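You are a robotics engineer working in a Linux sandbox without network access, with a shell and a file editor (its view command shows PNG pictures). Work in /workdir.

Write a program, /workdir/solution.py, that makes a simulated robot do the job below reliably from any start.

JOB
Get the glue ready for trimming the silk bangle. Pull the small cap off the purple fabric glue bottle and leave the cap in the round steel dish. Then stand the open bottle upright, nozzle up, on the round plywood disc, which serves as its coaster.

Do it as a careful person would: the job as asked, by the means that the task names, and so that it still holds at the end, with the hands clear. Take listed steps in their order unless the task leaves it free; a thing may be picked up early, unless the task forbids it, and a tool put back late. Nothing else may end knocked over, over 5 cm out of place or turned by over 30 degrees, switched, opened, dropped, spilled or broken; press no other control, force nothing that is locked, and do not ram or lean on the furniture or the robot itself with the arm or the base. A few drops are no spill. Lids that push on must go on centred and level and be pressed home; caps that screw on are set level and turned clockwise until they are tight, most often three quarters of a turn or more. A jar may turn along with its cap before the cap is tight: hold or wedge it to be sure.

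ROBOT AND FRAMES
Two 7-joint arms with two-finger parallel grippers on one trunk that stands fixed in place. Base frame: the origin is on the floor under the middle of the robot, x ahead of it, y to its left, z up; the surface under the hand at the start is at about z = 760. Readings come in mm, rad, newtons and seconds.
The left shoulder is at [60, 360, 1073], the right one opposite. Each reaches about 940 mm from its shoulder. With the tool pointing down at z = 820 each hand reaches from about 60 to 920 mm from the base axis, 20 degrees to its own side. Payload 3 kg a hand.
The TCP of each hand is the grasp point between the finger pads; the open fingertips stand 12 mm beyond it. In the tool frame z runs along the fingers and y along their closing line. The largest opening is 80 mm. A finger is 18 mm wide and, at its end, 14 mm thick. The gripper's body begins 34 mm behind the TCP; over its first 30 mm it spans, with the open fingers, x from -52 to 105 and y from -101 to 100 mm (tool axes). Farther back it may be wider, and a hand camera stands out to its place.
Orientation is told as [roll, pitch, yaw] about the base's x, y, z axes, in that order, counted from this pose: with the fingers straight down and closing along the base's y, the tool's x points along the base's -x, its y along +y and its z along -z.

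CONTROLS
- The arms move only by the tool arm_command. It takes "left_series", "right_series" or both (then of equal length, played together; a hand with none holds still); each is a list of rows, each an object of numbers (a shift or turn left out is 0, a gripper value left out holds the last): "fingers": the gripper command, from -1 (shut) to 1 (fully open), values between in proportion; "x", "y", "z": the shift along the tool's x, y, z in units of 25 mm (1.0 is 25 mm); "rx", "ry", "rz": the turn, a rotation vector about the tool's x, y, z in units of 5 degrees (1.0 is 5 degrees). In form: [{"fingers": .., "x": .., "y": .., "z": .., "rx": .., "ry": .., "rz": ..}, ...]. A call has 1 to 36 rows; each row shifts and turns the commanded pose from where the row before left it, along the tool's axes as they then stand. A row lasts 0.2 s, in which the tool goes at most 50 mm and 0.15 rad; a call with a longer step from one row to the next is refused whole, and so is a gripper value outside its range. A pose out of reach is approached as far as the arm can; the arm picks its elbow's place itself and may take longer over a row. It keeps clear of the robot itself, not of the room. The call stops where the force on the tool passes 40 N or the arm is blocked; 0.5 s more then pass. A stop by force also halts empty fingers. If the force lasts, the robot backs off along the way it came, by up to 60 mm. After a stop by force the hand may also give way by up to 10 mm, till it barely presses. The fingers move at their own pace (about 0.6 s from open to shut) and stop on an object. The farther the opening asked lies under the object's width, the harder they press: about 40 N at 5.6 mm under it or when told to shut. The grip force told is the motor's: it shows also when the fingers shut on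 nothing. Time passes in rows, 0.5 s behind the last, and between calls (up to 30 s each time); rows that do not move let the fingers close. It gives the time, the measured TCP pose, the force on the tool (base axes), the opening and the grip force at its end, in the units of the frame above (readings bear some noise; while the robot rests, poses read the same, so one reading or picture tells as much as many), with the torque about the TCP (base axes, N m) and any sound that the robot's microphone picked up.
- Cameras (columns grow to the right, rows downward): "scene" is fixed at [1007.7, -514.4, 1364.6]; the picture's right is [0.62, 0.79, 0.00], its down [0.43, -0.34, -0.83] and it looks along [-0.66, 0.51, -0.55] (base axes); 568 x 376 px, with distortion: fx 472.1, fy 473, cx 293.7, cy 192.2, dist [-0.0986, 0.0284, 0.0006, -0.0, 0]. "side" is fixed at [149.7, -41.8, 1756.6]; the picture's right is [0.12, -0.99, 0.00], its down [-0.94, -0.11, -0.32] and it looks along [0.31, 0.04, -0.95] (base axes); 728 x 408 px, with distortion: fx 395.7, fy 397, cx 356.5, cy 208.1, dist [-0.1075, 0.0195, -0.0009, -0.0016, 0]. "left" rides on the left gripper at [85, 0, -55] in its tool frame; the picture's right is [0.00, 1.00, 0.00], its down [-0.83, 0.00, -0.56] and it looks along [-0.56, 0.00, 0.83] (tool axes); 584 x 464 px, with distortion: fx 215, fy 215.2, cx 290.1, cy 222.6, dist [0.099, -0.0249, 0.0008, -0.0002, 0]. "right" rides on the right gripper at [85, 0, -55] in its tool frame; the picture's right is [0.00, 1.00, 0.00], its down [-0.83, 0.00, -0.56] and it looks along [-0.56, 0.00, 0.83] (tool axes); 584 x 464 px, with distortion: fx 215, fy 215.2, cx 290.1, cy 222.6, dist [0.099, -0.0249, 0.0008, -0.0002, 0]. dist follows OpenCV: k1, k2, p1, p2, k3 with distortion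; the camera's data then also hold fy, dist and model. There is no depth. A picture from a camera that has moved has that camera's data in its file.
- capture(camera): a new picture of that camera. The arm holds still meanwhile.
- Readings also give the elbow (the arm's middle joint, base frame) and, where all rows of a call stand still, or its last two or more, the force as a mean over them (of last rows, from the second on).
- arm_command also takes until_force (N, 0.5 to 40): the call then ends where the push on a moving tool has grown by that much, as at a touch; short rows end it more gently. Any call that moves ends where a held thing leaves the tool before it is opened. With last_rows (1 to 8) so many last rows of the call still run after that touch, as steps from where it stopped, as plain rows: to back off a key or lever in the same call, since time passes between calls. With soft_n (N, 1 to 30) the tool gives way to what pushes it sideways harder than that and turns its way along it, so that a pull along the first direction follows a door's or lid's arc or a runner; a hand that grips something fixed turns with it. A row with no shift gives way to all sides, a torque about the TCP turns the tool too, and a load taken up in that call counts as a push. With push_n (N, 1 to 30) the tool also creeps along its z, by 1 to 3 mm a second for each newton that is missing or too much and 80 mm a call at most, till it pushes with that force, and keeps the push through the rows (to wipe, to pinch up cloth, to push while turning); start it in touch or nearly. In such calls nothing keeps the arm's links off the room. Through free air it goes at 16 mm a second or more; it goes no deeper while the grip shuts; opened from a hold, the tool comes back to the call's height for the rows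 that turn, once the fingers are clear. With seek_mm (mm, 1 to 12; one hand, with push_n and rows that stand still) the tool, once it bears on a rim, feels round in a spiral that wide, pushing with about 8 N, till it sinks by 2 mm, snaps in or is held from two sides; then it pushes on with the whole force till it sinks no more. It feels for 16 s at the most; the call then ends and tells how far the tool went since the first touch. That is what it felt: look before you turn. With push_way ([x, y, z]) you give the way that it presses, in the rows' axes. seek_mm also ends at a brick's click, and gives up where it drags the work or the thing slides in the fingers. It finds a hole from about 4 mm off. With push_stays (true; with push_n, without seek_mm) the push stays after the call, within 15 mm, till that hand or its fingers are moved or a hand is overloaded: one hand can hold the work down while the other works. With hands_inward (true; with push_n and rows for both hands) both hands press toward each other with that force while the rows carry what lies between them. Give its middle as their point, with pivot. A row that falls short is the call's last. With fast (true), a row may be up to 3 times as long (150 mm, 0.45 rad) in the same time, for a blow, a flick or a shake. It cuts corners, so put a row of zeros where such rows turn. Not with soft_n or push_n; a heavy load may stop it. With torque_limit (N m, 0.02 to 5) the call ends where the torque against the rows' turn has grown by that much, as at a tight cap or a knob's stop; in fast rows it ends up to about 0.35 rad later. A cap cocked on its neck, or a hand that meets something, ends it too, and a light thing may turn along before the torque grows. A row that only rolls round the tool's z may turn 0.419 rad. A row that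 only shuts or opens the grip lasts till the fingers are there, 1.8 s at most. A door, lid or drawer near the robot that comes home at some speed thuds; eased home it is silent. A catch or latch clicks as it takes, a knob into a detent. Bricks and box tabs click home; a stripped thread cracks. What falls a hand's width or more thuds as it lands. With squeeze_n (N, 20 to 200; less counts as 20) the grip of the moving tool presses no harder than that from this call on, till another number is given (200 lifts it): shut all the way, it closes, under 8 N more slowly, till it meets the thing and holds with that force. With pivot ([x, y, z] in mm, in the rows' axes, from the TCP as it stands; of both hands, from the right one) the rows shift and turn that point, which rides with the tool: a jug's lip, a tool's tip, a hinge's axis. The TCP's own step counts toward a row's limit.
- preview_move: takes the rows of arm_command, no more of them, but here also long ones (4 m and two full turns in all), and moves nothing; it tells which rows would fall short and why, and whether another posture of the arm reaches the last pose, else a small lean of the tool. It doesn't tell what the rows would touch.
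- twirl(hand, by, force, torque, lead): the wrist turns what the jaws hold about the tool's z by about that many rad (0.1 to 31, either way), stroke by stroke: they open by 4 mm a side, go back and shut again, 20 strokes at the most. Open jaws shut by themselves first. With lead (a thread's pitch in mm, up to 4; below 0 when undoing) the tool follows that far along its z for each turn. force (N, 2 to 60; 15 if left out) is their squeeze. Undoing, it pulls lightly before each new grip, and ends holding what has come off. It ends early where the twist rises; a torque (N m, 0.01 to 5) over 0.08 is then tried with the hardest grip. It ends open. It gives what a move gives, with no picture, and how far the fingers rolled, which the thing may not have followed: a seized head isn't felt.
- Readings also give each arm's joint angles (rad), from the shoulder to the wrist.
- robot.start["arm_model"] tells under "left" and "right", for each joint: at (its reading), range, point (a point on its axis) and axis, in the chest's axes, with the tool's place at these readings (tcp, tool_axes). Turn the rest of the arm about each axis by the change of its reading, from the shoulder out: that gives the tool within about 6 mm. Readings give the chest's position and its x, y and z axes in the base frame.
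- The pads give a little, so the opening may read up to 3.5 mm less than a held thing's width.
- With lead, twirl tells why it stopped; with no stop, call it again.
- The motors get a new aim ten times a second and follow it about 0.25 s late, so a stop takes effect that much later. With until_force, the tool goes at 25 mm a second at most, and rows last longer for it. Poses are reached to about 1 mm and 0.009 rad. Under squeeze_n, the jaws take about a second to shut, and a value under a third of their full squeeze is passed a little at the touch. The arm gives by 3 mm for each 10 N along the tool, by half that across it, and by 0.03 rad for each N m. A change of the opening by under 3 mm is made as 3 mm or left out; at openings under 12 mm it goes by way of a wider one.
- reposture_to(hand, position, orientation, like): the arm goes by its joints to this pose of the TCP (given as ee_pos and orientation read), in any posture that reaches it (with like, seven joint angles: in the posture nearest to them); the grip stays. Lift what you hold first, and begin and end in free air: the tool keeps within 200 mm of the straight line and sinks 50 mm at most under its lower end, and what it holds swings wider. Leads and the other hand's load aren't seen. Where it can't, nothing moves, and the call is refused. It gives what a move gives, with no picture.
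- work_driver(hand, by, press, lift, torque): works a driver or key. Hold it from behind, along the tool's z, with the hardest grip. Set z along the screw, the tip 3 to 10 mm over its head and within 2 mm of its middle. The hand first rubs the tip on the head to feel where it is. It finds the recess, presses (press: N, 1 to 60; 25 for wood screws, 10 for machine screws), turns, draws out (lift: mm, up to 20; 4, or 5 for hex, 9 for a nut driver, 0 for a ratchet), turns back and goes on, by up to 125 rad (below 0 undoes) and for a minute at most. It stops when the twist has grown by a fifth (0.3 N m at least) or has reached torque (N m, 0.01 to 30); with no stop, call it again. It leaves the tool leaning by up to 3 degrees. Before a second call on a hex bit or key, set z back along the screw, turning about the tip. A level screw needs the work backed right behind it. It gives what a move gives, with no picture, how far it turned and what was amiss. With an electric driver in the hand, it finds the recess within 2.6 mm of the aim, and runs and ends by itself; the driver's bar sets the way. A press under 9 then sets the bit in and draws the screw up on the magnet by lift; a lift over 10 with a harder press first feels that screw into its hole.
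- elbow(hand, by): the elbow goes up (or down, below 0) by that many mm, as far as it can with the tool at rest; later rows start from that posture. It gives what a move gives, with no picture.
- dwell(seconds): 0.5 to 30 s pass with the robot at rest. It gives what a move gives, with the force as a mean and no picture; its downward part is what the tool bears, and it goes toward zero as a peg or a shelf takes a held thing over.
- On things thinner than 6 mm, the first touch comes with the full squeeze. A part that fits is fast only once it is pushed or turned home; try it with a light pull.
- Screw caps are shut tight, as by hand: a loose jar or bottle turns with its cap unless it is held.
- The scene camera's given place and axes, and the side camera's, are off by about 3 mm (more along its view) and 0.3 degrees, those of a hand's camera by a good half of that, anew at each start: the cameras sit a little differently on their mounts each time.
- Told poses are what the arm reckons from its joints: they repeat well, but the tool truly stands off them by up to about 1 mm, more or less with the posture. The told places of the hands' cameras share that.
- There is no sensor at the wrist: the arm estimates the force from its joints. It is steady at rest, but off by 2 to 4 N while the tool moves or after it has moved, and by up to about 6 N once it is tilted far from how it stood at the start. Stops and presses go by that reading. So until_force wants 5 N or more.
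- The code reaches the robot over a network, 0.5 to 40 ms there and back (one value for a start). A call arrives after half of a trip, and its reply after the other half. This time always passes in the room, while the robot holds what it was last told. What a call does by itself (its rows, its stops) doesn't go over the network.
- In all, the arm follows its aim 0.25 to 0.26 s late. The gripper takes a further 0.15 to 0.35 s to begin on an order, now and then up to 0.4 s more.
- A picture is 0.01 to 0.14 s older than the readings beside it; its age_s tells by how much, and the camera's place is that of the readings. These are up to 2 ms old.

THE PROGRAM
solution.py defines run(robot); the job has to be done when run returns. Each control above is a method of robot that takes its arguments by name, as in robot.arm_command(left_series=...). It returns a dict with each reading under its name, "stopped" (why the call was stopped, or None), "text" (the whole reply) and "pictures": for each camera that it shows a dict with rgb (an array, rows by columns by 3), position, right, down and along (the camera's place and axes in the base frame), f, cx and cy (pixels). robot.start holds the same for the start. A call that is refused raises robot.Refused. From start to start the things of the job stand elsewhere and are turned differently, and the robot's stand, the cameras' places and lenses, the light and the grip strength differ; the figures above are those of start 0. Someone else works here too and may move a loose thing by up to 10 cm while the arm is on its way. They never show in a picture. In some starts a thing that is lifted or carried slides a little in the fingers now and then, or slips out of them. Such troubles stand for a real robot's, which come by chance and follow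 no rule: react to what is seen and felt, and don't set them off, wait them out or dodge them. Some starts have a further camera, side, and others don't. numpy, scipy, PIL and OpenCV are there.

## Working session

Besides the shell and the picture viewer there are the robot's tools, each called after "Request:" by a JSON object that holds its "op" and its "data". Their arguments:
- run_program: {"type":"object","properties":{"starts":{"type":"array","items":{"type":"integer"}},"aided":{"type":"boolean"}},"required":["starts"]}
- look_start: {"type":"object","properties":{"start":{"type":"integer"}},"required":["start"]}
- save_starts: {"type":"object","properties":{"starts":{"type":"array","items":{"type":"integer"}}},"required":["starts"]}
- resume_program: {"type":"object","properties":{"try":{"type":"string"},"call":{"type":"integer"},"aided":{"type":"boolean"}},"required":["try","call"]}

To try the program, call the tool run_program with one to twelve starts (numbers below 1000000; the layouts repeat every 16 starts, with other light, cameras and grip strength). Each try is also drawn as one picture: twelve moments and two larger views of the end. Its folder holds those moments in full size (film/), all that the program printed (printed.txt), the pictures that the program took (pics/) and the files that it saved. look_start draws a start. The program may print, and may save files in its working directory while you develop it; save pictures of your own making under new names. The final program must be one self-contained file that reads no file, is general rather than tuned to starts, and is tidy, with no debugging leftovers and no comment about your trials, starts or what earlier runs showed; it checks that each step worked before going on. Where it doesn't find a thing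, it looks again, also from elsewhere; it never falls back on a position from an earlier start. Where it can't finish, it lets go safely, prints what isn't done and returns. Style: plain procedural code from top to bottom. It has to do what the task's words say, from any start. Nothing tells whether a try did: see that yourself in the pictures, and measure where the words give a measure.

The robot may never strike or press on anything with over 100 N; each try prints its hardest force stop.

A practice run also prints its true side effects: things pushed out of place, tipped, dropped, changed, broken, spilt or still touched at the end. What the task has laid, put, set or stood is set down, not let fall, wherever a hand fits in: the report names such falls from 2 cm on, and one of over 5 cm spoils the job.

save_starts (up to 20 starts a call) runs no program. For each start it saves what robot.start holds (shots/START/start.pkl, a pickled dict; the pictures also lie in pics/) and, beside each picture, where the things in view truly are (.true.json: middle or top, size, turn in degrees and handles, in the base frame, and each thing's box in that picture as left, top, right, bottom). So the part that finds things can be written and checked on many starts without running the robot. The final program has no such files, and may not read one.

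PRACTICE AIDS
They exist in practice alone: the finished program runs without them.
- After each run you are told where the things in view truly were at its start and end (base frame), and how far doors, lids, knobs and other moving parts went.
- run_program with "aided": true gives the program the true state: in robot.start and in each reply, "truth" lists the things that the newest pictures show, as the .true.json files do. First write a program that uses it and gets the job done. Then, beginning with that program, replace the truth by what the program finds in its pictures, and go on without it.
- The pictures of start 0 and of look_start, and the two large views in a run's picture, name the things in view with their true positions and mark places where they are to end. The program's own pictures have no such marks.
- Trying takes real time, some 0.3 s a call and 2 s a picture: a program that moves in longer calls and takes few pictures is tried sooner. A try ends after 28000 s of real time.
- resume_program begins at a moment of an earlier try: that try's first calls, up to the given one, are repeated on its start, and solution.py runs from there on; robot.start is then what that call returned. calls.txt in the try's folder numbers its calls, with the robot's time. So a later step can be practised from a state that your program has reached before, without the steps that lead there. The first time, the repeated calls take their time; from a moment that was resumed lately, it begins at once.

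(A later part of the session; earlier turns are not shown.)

View /workdir/dev/pics/ends_024_025.png

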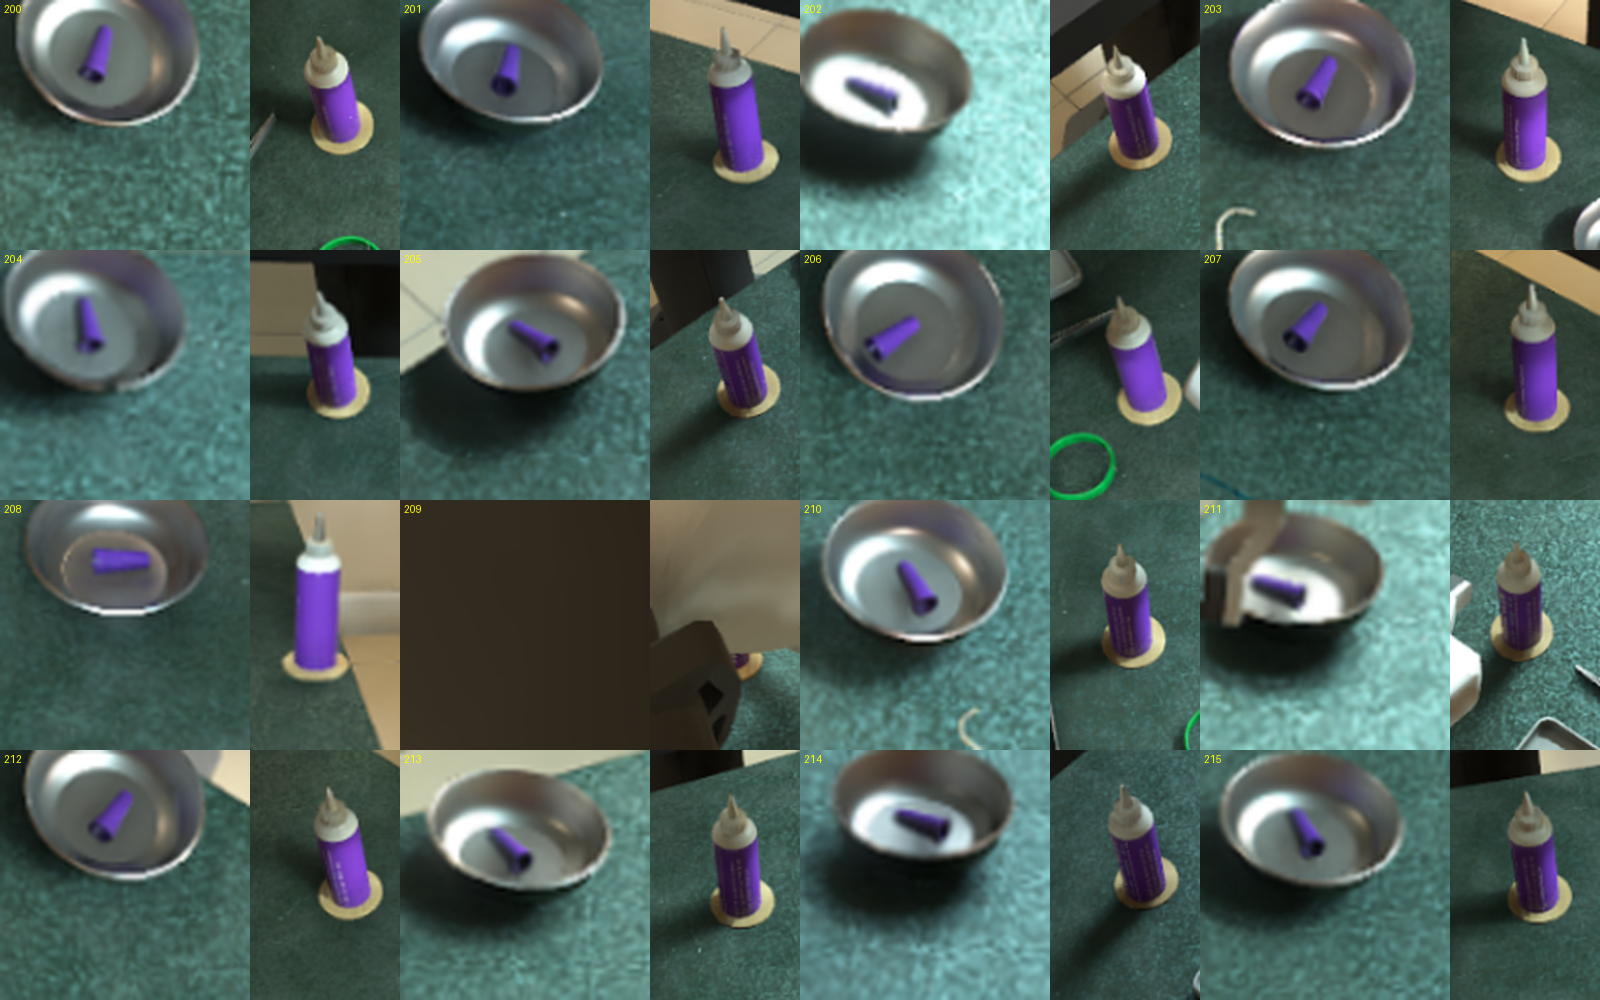

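View /workdir/dev/pics/o.png

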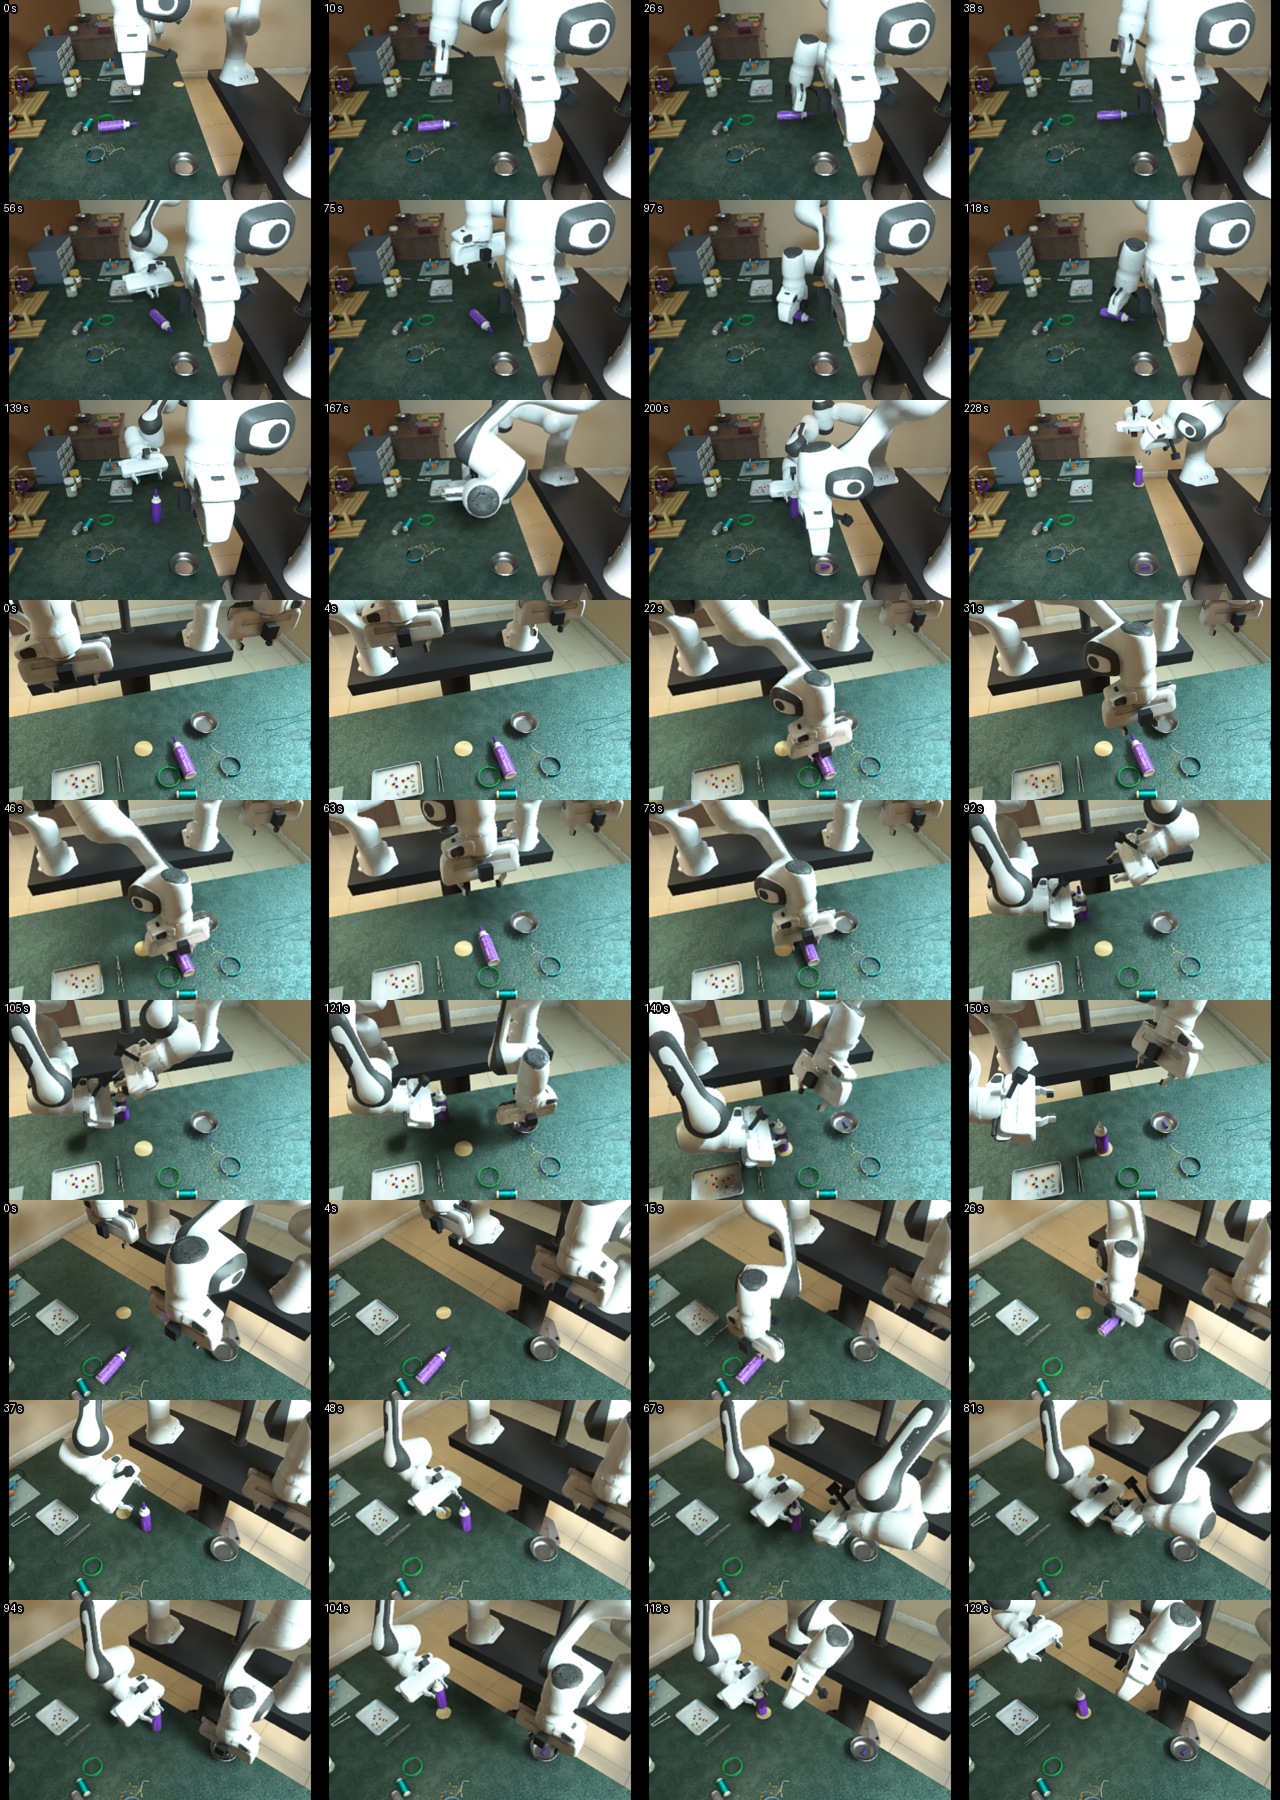

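Request:
{"op": "run_program", "data": {"starts": [51203,77780,130021,264406,318007,402648,555561,690010]}}

```text
start 51203: the program ran to its end; ended at 97 s after 71 calls; force stops 0; side effects: none; picture: runs/026_start51203/film.png
truly, at the start (base frame, mm): fabric glue bottle middle [682.0, 3.0, 779.0], turned 94.0 degrees; steel dish middle [436.0, 274.0, 776.0], turned 133.0 degrees; plywood pendant disc middle [561.0, -193.0, 761.0], turned 27.0 degrees; glue cap middle [619.0, -1.0, 779.0], turned 94.0 degrees; pearl bead chain middle [679.0, 124.0, 761.0]; gold ball chain middle [723.0, 101.0, 761.0]; peacock silk bangle middle [751.0, 142.0, 766.0], turned -90.0 degrees; plastic bangle middle [735.0, -54.0, 766.0], turned -90.0 degrees; tweezer leg middle [673.0, -200.0, 764.0], turned to -0.0 degrees (shut 0.0, open 5.0); tweezers middle [685.0, -194.0, 764.0], turned -2.0 degrees; round stone middle [671.0, -280.0, 765.0], turned 35.0 degrees; round stone middle [677.0, -293.0, 765.0], turned -14.0 degrees; oval stone middle [655.0, -343.0, 765.0], turned -83.0 degrees; white stone strip middle [690.0, -280.0, 765.0], turned 59.0 degrees; oval stone middle [670.0, -329.0, 765.0], turned -11.0 degrees; round stone middle [682.0, -309.0, 765.0], turned 57.0 degrees
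truly, at the end (base frame, mm): fabric glue bottle middle [563.0, -194.0, 836.0], turned -16.0 degrees; steel dish middle [436.0, 274.0, 776.0], turned 133.0 degrees; plywood pendant disc middle [561.0, -193.0, 761.0], turned 27.0 degrees; oval stone middle [655.0, -343.0, 765.0], turned -83.0 degrees; oval stone middle [670.0, -329.0, 765.0], turned -11.0 degrees; round stone middle [671.0, -280.0, 765.0], turned 35.0 degrees; round stone middle [677.0, -293.0, 765.0], turned -14.0 degrees; round stone middle [682.0, -309.0, 765.0], turned 57.0 degrees; stone tray middle [685.0, -325.0, 767.0], turned -90.0 degrees; oval stone middle [686.0, -337.0, 765.0], turned -80.0 degrees; white stone strip middle [690.0, -280.0, 765.0], turned 59.0 degrees; round stone middle [697.0, -328.0, 765.0], turned 70.0 degrees; oval stone middle [704.0, -300.0, 765.0], turned 33.0 degrees; oval stone middle [706.0, -280.0, 765.0], turned -57.0 degrees; round stone middle [717.0, -308.0, 765.0], turned -21.0 degrees; tweezer leg middle [673.0, -200.0, 764.0], turned to -0.0 degrees (shut 0.0, open 5.0)
truly, parts that move: tweezer leg turns from 0 (shut) to 5 (open) degrees: -0 at the start, -0 to -0 on the way, -0 at the end
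The job is done.

start 77780: the program ran to its end; ended at 149 s after 110 calls; force stops 0; side effects: none; picture: runs/026_start77780/film.png
truly, at the start (base frame, mm): fabric glue bottle middle [732.0, 3.0, 779.0], turned 94.0 degrees; steel dish middle [460.0, 261.0, 776.0], turned 83.0 degrees; plywood pendant disc middle [553.0, -135.0, 761.0], turned -33.0 degrees; pearl bead chain middle [729.0, 124.0, 761.0]; peacock silk bangle middle [801.0, 142.0, 766.0], turned -90.0 degrees; silk strand middle [686.0, 451.0, 761.0]; silk strand middle [750.0, 429.0, 761.0]; oval stone middle [705.0, -343.0, 765.0], turned -83.0 degrees; gold ball chain middle [773.0, 101.0, 761.0]; oval stone middle [720.0, -329.0, 765.0], turned -11.0 degrees; oval stone middle [736.0, -337.0, 765.0], turned -80.0 degrees; round stone middle [727.0, -293.0, 765.0], turned -14.0 degrees; round stone middle [732.0, -309.0, 765.0], turned 57.0 degrees; round stone middle [721.0, -280.0, 765.0], turned 35.0 degrees; stone tray middle [735.0, -325.0, 767.0], turned -90.0 degrees; round stone middle [747.0, -328.0, 765.0], turned 70.0 degrees
truly, at the end (base frame, mm): fabric glue bottle middle [554.0, -135.0, 836.0], turned 26.0 degrees; steel dish middle [460.0, 261.0, 776.0], turned 83.0 degrees; plywood pendant disc middle [553.0, -135.0, 761.0], turned -33.0 degrees; tweezer leg middle [723.0, -200.0, 764.0], turned to -0.0 degrees (shut 0.0, open 5.0); tweezers middle [735.0, -194.0, 764.0], turned -2.0 degrees; stone tray middle [735.0, -325.0, 767.0], turned -90.0 degrees; oval stone middle [756.0, -280.0, 765.0], turned -57.0 degrees; round stone middle [767.0, -308.0, 765.0], turned -21.0 degrees; glue cap middle [462.0, 260.0, 772.0], turned -90.0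 degrees; pearl bead chain middle [729.0, 124.0, 761.0]; gold ball chain middle [773.0, 101.0, 761.0]; plastic bangle middle [785.0, -54.0, 766.0], turned -90.0 degrees; peacock silk bangle middle [801.0, 142.0, 766.0], turned -90.0 degrees; cotton swab middle [840.0, -425.0, 762.0], turned -10.0 degrees; cotton swab middle [840.0, -445.0, 762.0], turned 4.0 degrees; silk thread spool middle [853.0, -20.0, 774.0], turned 166.0 degrees
truly, parts that move: tweezer leg turns from 0 (shut) to 5 (open) degrees: -0 at the start, -0 to -0 on the way, -0 at the end
Trying again: the bottle slipped out of the right hand
Trying again: the bottle slipped out of the right hand
The job is done.

start 130021: the program ran to its end; ended at 100 s after 74 calls; force stops 0; side effects: none; picture: runs/026_start130021/film.png
truly, at the start (base frame, mm): fabric glue bottle middle [632.0, 53.0, 779.0], turned 94.0 degrees; steel dish middle [363.0, 293.0, 776.0], turned -10.0 degrees; plywood pendant disc middle [478.0, -63.0, 761.0], turned 120.0 degrees; pearl bead chain middle [629.0, 174.0, 761.0]; peacock silk bangle middle [701.0, 192.0, 766.0], turned -90.0 degrees; gold ball chain middle [673.0, 151.0, 761.0]; round stone middle [621.0, -230.0, 765.0], turned 35.0 degrees; oval stone middle [605.0, -293.0, 765.0], turned -83.0 degrees; round stone middle [627.0, -243.0, 765.0], turned -14.0 degrees; oval stone middle [620.0, -279.0, 765.0], turned -11.0 degrees; round stone middle [632.0, -259.0, 765.0], turned 57.0 degrees; tweezer leg middle [623.0, -150.0, 764.0], turned to -0.0 degrees (shut 0.0, open 5.0); tweezers middle [635.0, -144.0, 764.0], turned -2.0 degrees; stone tray middle [635.0, -275.0, 767.0], turned -90.0 degrees; oval stone middle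 [636.0, -287.0, 765.0], turned -80.0 degrees; round stone middle [647.0, -278.0, 765.0], turned 70.0 degrees
truly, at the end (base frame, mm): fabric glue bottle middle [480.0, -66.0, 836.0], turned -14.0 degrees; steel dish middle [363.0, 293.0, 776.0], turned -10.0 degrees; plywood pendant disc middle [478.0, -63.0, 761.0], turned 120.0 degrees; tweezer leg middle [623.0, -150.0, 764.0], turned to -0.0 degrees (shut 0.0, open 5.0); round stone middle [621.0, -230.0, 765.0], turned 35.0 degrees; tweezers middle [635.0, -144.0, 764.0], turned -2.0 degrees; round stone middle [627.0, -243.0, 765.0], turned -14.0 degrees; round stone middle [632.0, -259.0, 765.0], turned 57.0 degrees; oval stone middle [656.0, -230.0, 765.0], turned -57.0 degrees; stone tray middle [635.0, -275.0, 767.0], turned -90.0 degrees; oval stone middle [654.0, -250.0, 765.0], turned 33.0 degrees; glue cap middle [363.0, 293.0, 772.0], turned -88.0 degrees; round stone middle [667.0, -258.0, 765.0], turned -21.0 degrees; pearl bead chain middle [629.0, 174.0, 761.0]; gold ball chain middle [673.0, 151.0, 761.0]; plastic bangle middle [685.0, -4.0, 766.0], turned -90.0 degrees
truly, parts that move: tweezer leg turns from 0 (shut) to 5 (open) degrees: -0 at the start, -0 to -0 on the way, -0 at the end
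The job is done.

start 264406: the program ran to its end; ended at 150 s after 111 calls; force stops 0; side effects: none; picture: runs/026_start264406/film.png
truly, at the start (base frame, mm): fabric glue bottle middle [732.0, 53.0, 779.0], turned 94.0 degrees; steel dish middle [543.0, 149.0, 776.0], turned -139.0 degrees; plywood pendant disc middle [575.0, -291.0, 761.0], turned -131.0 degrees; glue cap middle [669.0, 49.0, 779.0], turned 94.0 degrees; pearl bead chain middle [729.0, 174.0, 761.0]; gold ball chain middle [773.0, 151.0, 761.0]; oval stone middle [705.0, -293.0, 765.0], turned -83.0 degrees; oval stone middle [720.0, -279.0, 765.0], turned -11.0 degrees; round stone middle [721.0, -230.0, 765.0], turned 35.0 degrees; round stone middle [727.0, -243.0, 765.0], turned -14.0 degrees; blue stone strip middle [722.0, -309.0, 765.0], turned -8.0 degrees; peacock silk bangle middle [801.0, 192.0, 766.0], turned -90.0 degrees; round stone middle [732.0, -259.0, 765.0], turned 57.0 degrees; stone tray middle [735.0, -275.0, 767.0], turned -90.0 degrees; oval stone middle [736.0, -287.0, 765.0], turned -80.0 degrees; white stone strip middle [740.0, -230.0, 765.0], turned 59.0 degrees
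truly, at the end (base frame, mm): fabric glue bottle middle [576.0, -291.0, 836.0], turned -14.0 degrees; steel dish middle [543.0, 149.0, 776.0], turned -139.0 degrees; plywood pendant disc middle [575.0, -291.0, 761.0], turned -131.0 degrees; oval stone middle [705.0, -293.0, 765.0], turned -83.0 degrees; oval stone middle [720.0, -279.0, 765.0], turned -11.0 degrees; oval stone middle [736.0, -287.0, 765.0], turned -80.0 degrees; tweezers middle [735.0, -144.0, 764.0], turned -2.0 degrees; tweezer leg middle [723.0, -150.0, 764.0], turned to -0.0 degrees (shut 0.0, open 5.0); stone tray middle [735.0, -275.0, 767.0], turned -90.0 degrees; round stone middle [747.0, -278.0, 765.0], turned 70.0 degrees; round stone middle [732.0, -259.0, 765.0], turned 57.0 degrees; round stone middle [727.0, -243.0, 765.0], turned -14.0 degrees; round stone middle [721.0, -230.0, 765.0], turned 35.0 degrees; oval stone middle [754.0, -250.0, 765.0], turned 33.0 degrees; white stone strip middle [740.0, -230.0, 765.0], turned 59.0 degrees; round stone middle [767.0, -258.0, 765.0], turned -21.0 degrees
truly, parts that move: tweezer leg turns from 0 (shut) to 5 (open) degrees: -0 at the start, -0 to -0 on the way, -0 at the end; glue gun trigger turns from 0 (shut) to 22 (open) degrees: -0 at the start, -0 to -0 on the way, -0 at the end
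Trying again: the bottle slipped out of the right hand
Trying again: the bottle slipped out of the right hand
The job is done.

start 318007: the program ran to its end; ended at 97 s after 73 calls; force stops 0; side effects: none; picture: runs/026_start318007/film.png
truly, at the start (base frame, mm): fabric glue bottle middle [632.0, 103.0, 779.0], turned 94.0 degrees; steel dish middle [412.0, 318.0, 776.0], turned 111.0 degrees; plywood pendant disc middle [465.0, 32.0, 761.0], turned 175.0 degrees; round stone middle [621.0, -180.0, 765.0], turned 35.0 degrees; round stone middle [627.0, -193.0, 765.0], turned -14.0 degrees; white stone strip middle [640.0, -180.0, 765.0], turned 59.0 degrees; round stone middle [633.0, -209.0, 765.0], turned 57.0 degrees; tweezer leg middle [623.0, -100.0, 764.0], turned to -0.0 degrees (shut 0.0, open 5.0); oval stone middle [656.0, -180.0, 765.0], turned -57.0 degrees; tweezers middle [635.0, -94.0, 764.0], turned -2.0 degrees; oval stone middle [620.0, -229.0, 765.0], turned -11.0 degrees; oval stone middle [654.0, -200.0, 765.0], turned 33.0 degrees; oval stone middle [606.0, -243.0, 765.0], turned -83.0 degrees; stone tray middle [635.0, -225.0, 767.0], turned -90.0 degrees; red stone strip middle [672.0, -178.0, 765.0], turned -81.0 degrees; round stone middle [647.0, -228.0, 765.0], turned 70.0 degrees
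truly, at the end (base frame, mm): fabric glue bottle middle [466.0, 31.0, 836.0], turned -16.0 degrees; steel dish middle [412.0, 317.0, 776.0], turned 111.0 degrees; plywood pendant disc middle [465.0, 32.0, 761.0], turned 175.0 degrees; glue cap middle [406.0, 318.0, 772.0], turned -86.0 degrees; tweezers middle [635.0, -94.0, 764.0], turned -2.0 degrees; tweezer leg middle [623.0, -100.0, 764.0], turned to -0.0 degrees (shut 0.0, open 5.0); pearl bead chain middle [629.0, 224.0, 761.0]; stone tray middle [635.0, -225.0, 767.0], turned -90.0 degrees; plastic bangle middle [686.0, 46.0, 766.0], turned -90.0 degrees; gold ball chain middle [673.0, 201.0, 761.0]; peacock silk bangle middle [701.0, 242.0, 766.0], turned -90.0 degrees; green stone strip middle [731.0, 193.0, 761.0], turned -164.0 degrees; silk thread spool middle [753.0, 80.0, 774.0], turned 166.0 degrees; silver thread end middle [742.0, 153.0, 760.0]; cotton swab middle [740.0, -325.0, 762.0], turned -10.0 degrees; silk thread spool middle [790.0, 101.0, 774.0], turned 165.0 degrees
truly, parts that move: tweezer leg turns from 0 (shut) to 5 (open) degrees: -0 at the start, -0 to -0 on the way, -0 at the end
The job is done.

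start 402648: the program ran to its end; ended at 96 s after 71 calls; force stops 0; side effects: none; picture: runs/026_start402648/film.png
truly, at the start (base frame, mm): fabric glue bottle middle [682.0, 103.0, 779.0], turned 94.0 degrees; steel dish middle [558.0, 292.0, 776.0], turned -148.0 degrees; plywood pendant disc middle [607.0, -31.0, 761.0], turned -18.0 degrees; round stone middle [671.0, -180.0, 765.0], turned 35.0 degrees; oval stone middle [656.0, -243.0, 765.0], turned -83.0 degrees; tweezer leg middle [673.0, -100.0, 764.0], turned to -0.0 degrees (shut 0.0, open 5.0); round stone middle [677.0, -193.0, 765.0], turned -14.0 degrees; tweezers middle [685.0, -94.0, 764.0], turned -2.0 degrees; oval stone middle [670.0, -229.0, 765.0], turned -11.0 degrees; round stone middle [683.0, -209.0, 765.0], turned 57.0 degrees; white stone strip middle [690.0, -180.0, 765.0], turned 59.0 degrees; stone tray middle [685.0, -225.0, 767.0], turned -90.0 degrees; oval stone middle [686.0, -237.0, 765.0], turned -80.0 degrees; oval stone middle [706.0, -180.0, 765.0], turned -57.0 degrees; oval stone middle [704.0, -200.0, 765.0], turned 33.0 degrees; round stone middle [697.0, -228.0, 765.0], turned 70.0 degrees
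truly, at the end (base frame, mm): fabric glue bottle middle [608.0, -32.0, 836.0], turned -15.0 degrees; steel dish middle [558.0, 292.0, 776.0], turned -148.0 degrees; plywood pendant disc middle [607.0, -31.0, 761.0], turned -18.0 degrees; round stone middle [671.0, -180.0, 765.0], turned 35.0 degrees; round stone middle [677.0, -193.0, 765.0], turned -14.0 degrees; tweezer leg middle [673.0, -100.0, 764.0], turned to -0.0 degrees (shut 0.0, open 5.0); tweezers middle [685.0, -94.0, 764.0], turned -2.0 degrees; round stone middle [683.0, -209.0, 765.0], turned 57.0 degrees; oval stone middle [704.0, -200.0, 765.0], turned 33.0 degrees; stone tray middle [685.0, -225.0, 767.0], turned -90.0 degrees; round stone middle [697.0, -228.0, 765.0], turned 70.0 degrees; round stone middle [717.0, -208.0, 765.0], turned -21.0 degrees; glue cap middle [553.0, 291.0, 772.0], turned -89.0 degrees; pearl bead chain middle [679.0, 224.0, 761.0]; gold ball chain middle [723.0, 201.0, 761.0]; plastic bangle middle [736.0, 46.0, 766.0], turned -90.0 degrees
truly, parts that move: tweezer leg turns from 0 (shut) to 5 (open) degrees: -0 at the start, -0 to -0 on the way, -0 at the end
The job is done.

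start 555561: the program ran to its end; ended at 97 s after 71 calls; force stops 0; side effects: none; picture: runs/026_start555561/film.png
truly, at the start (base frame, mm): fabric glue bottle middle [682.0, 3.0, 779.0], turned 94.0 degrees; steel dish middle [488.0, 305.0, 776.0], turned -21.0 degrees; plywood pendant disc middle [492.0, -122.0, 761.0], turned 134.0 degrees; round stone middle [671.0, -280.0, 765.0], turned 35.0 degrees; round stone middle [677.0, -293.0, 765.0], turned -14.0 degrees; tweezer leg middle [673.0, -200.0, 764.0], turned to -0.0 degrees (shut 0.0, open 5.0); tweezers middle [685.0, -194.0, 764.0], turned -2.0 degrees; round stone middle [682.0, -309.0, 765.0], turned 57.0 degrees; oval stone middle [655.0, -343.0, 765.0], turned -83.0 degrees; oval stone middle [670.0, -329.0, 765.0], turned -11.0 degrees; oval stone middle [706.0, -280.0, 765.0], turned -57.0 degrees; stone tray middle [685.0, -325.0, 767.0], turned -90.0 degrees; oval stone middle [704.0, -300.0, 765.0], turned 33.0 degrees; oval stone middle [686.0, -337.0, 765.0], turned -80.0 degrees; round stone middle [697.0, -328.0, 765.0], turned 70.0 degrees; round stone middle [717.0, -308.0, 765.0], turned -21.0 degrees
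truly, at the end (base frame, mm): fabric glue bottle middle [493.0, -122.0, 836.0], turned -16.0 degrees; steel dish middle [488.0, 305.0, 776.0], turned -21.0 degrees; plywood pendant disc middle [492.0, -122.0, 761.0], turned 134.0 degrees; tweezer leg middle [673.0, -200.0, 764.0], turned to -0.0 degrees (shut 0.0, open 5.0); tweezers middle [685.0, -194.0, 764.0], turned -2.0 degrees; stone tray middle [685.0, -325.0, 767.0], turned -90.0 degrees; glue cap middle [483.0, 304.0, 772.0], turned -86.0 degrees; gold ball chain middle [723.0, 101.0, 761.0]; plastic bangle middle [735.0, -54.0, 766.0], turned -90.0 degrees; peacock silk bangle middle [751.0, 142.0, 766.0], turned -90.0 degrees; cotton swab middle [790.0, -425.0, 762.0], turned -10.0 degrees; silk thread spool middle [803.0, -20.0, 774.0], turned 166.0 degrees; cotton swab middle [790.0, -445.0, 762.0], turned 4.0 degrees
truly, parts that move: tweezer leg turns from 0 (shut) to 5 (open) degrees: -0 at the start, -0 to -0 on the way, -0 at the end
The job is done.

start 690010: the program ran to its end; ended at 96 s after 71 calls; force stops 0; side effects: none; picture: runs/026_start690010/film.png
truly, at the start (base frame, mm): fabric glue bottle middle [632.0, 53.0, 779.0], turned 94.0 degrees; steel dish middle [482.0, 287.0, 776.0], turned -57.0 degrees; plywood pendant disc middle [351.0, -258.0, 761.0], turned -24.0 degrees; pearl bead chain middle [629.0, 174.0, 761.0]; glue cap middle [569.0, 49.0, 779.0], turned 94.0 degrees; gold ball chain middle [673.0, 151.0, 761.0]; peacock silk bangle middle [701.0, 192.0, 766.0], turned -90.0 degrees; silver thread end middle [742.0, 103.0, 760.0]; plastic bangle middle [685.0, -4.0, 766.0], turned -90.0 degrees; round stone middle [621.0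, -230.0, 765.0], turned 35.0 degrees; oval stone middle [605.0, -293.0, 765.0], turned -83.0 degrees; round stone middle [627.0, -243.0, 765.0], turned -14.0 degrees; silk thread spool middle [753.0, 30.0, 774.0], turned 166.0 degrees; oval stone middle [620.0, -279.0, 765.0], turned -11.0 degrees; round stone middle [632.0, -259.0, 765.0], turned 57.0 degrees; tweezer leg middle [623.0, -150.0, 764.0], turned to -0.0 degrees (shut 0.0, open 5.0)
truly, at the end (base frame, mm): fabric glue bottle middle [351.0, -260.0, 836.0], turned -16.0 degrees; steel dish middle [482.0, 287.0, 776.0], turned -57.0 degrees; plywood pendant disc middle [351.0, -258.0, 761.0], turned -24.0 degrees; oval stone middle [605.0, -293.0, 765.0], turned -83.0 degrees; blue stone strip middle [622.0, -309.0, 765.0], turned -8.0 degrees; oval stone middle [620.0, -279.0, 765.0], turned -11.0 degrees; oval stone middle [636.0, -287.0, 765.0], turned -80.0 degrees; stone tray middle [635.0, -275.0, 767.0], turned -90.0 degrees; round stone middle [632.0, -259.0, 765.0], turned 57.0 degrees; round stone middle [627.0, -243.0, 765.0], turned -14.0 degrees; round stone middle [621.0, -230.0, 765.0], turned 35.0 degrees; round stone middle [647.0, -278.0, 765.0], turned 70.0 degrees; white stone strip middle [640.0, -230.0, 765.0], turned 59.0 degrees; tweezers middle [635.0, -144.0, 764.0], turned -2.0 degrees; tweezer leg middle [623.0, -150.0, 764.0], turned to -0.0 degrees (shut 0.0, open 5.0); oval stone middle [654.0, -250.0, 765.0], turned 33.0 degrees
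truly, parts that move: tweezer leg turns from 0 (shut) to 5 (open) degrees: -0 at the start, -0 to -0 on the way, -0 at the end
The job is done.
```

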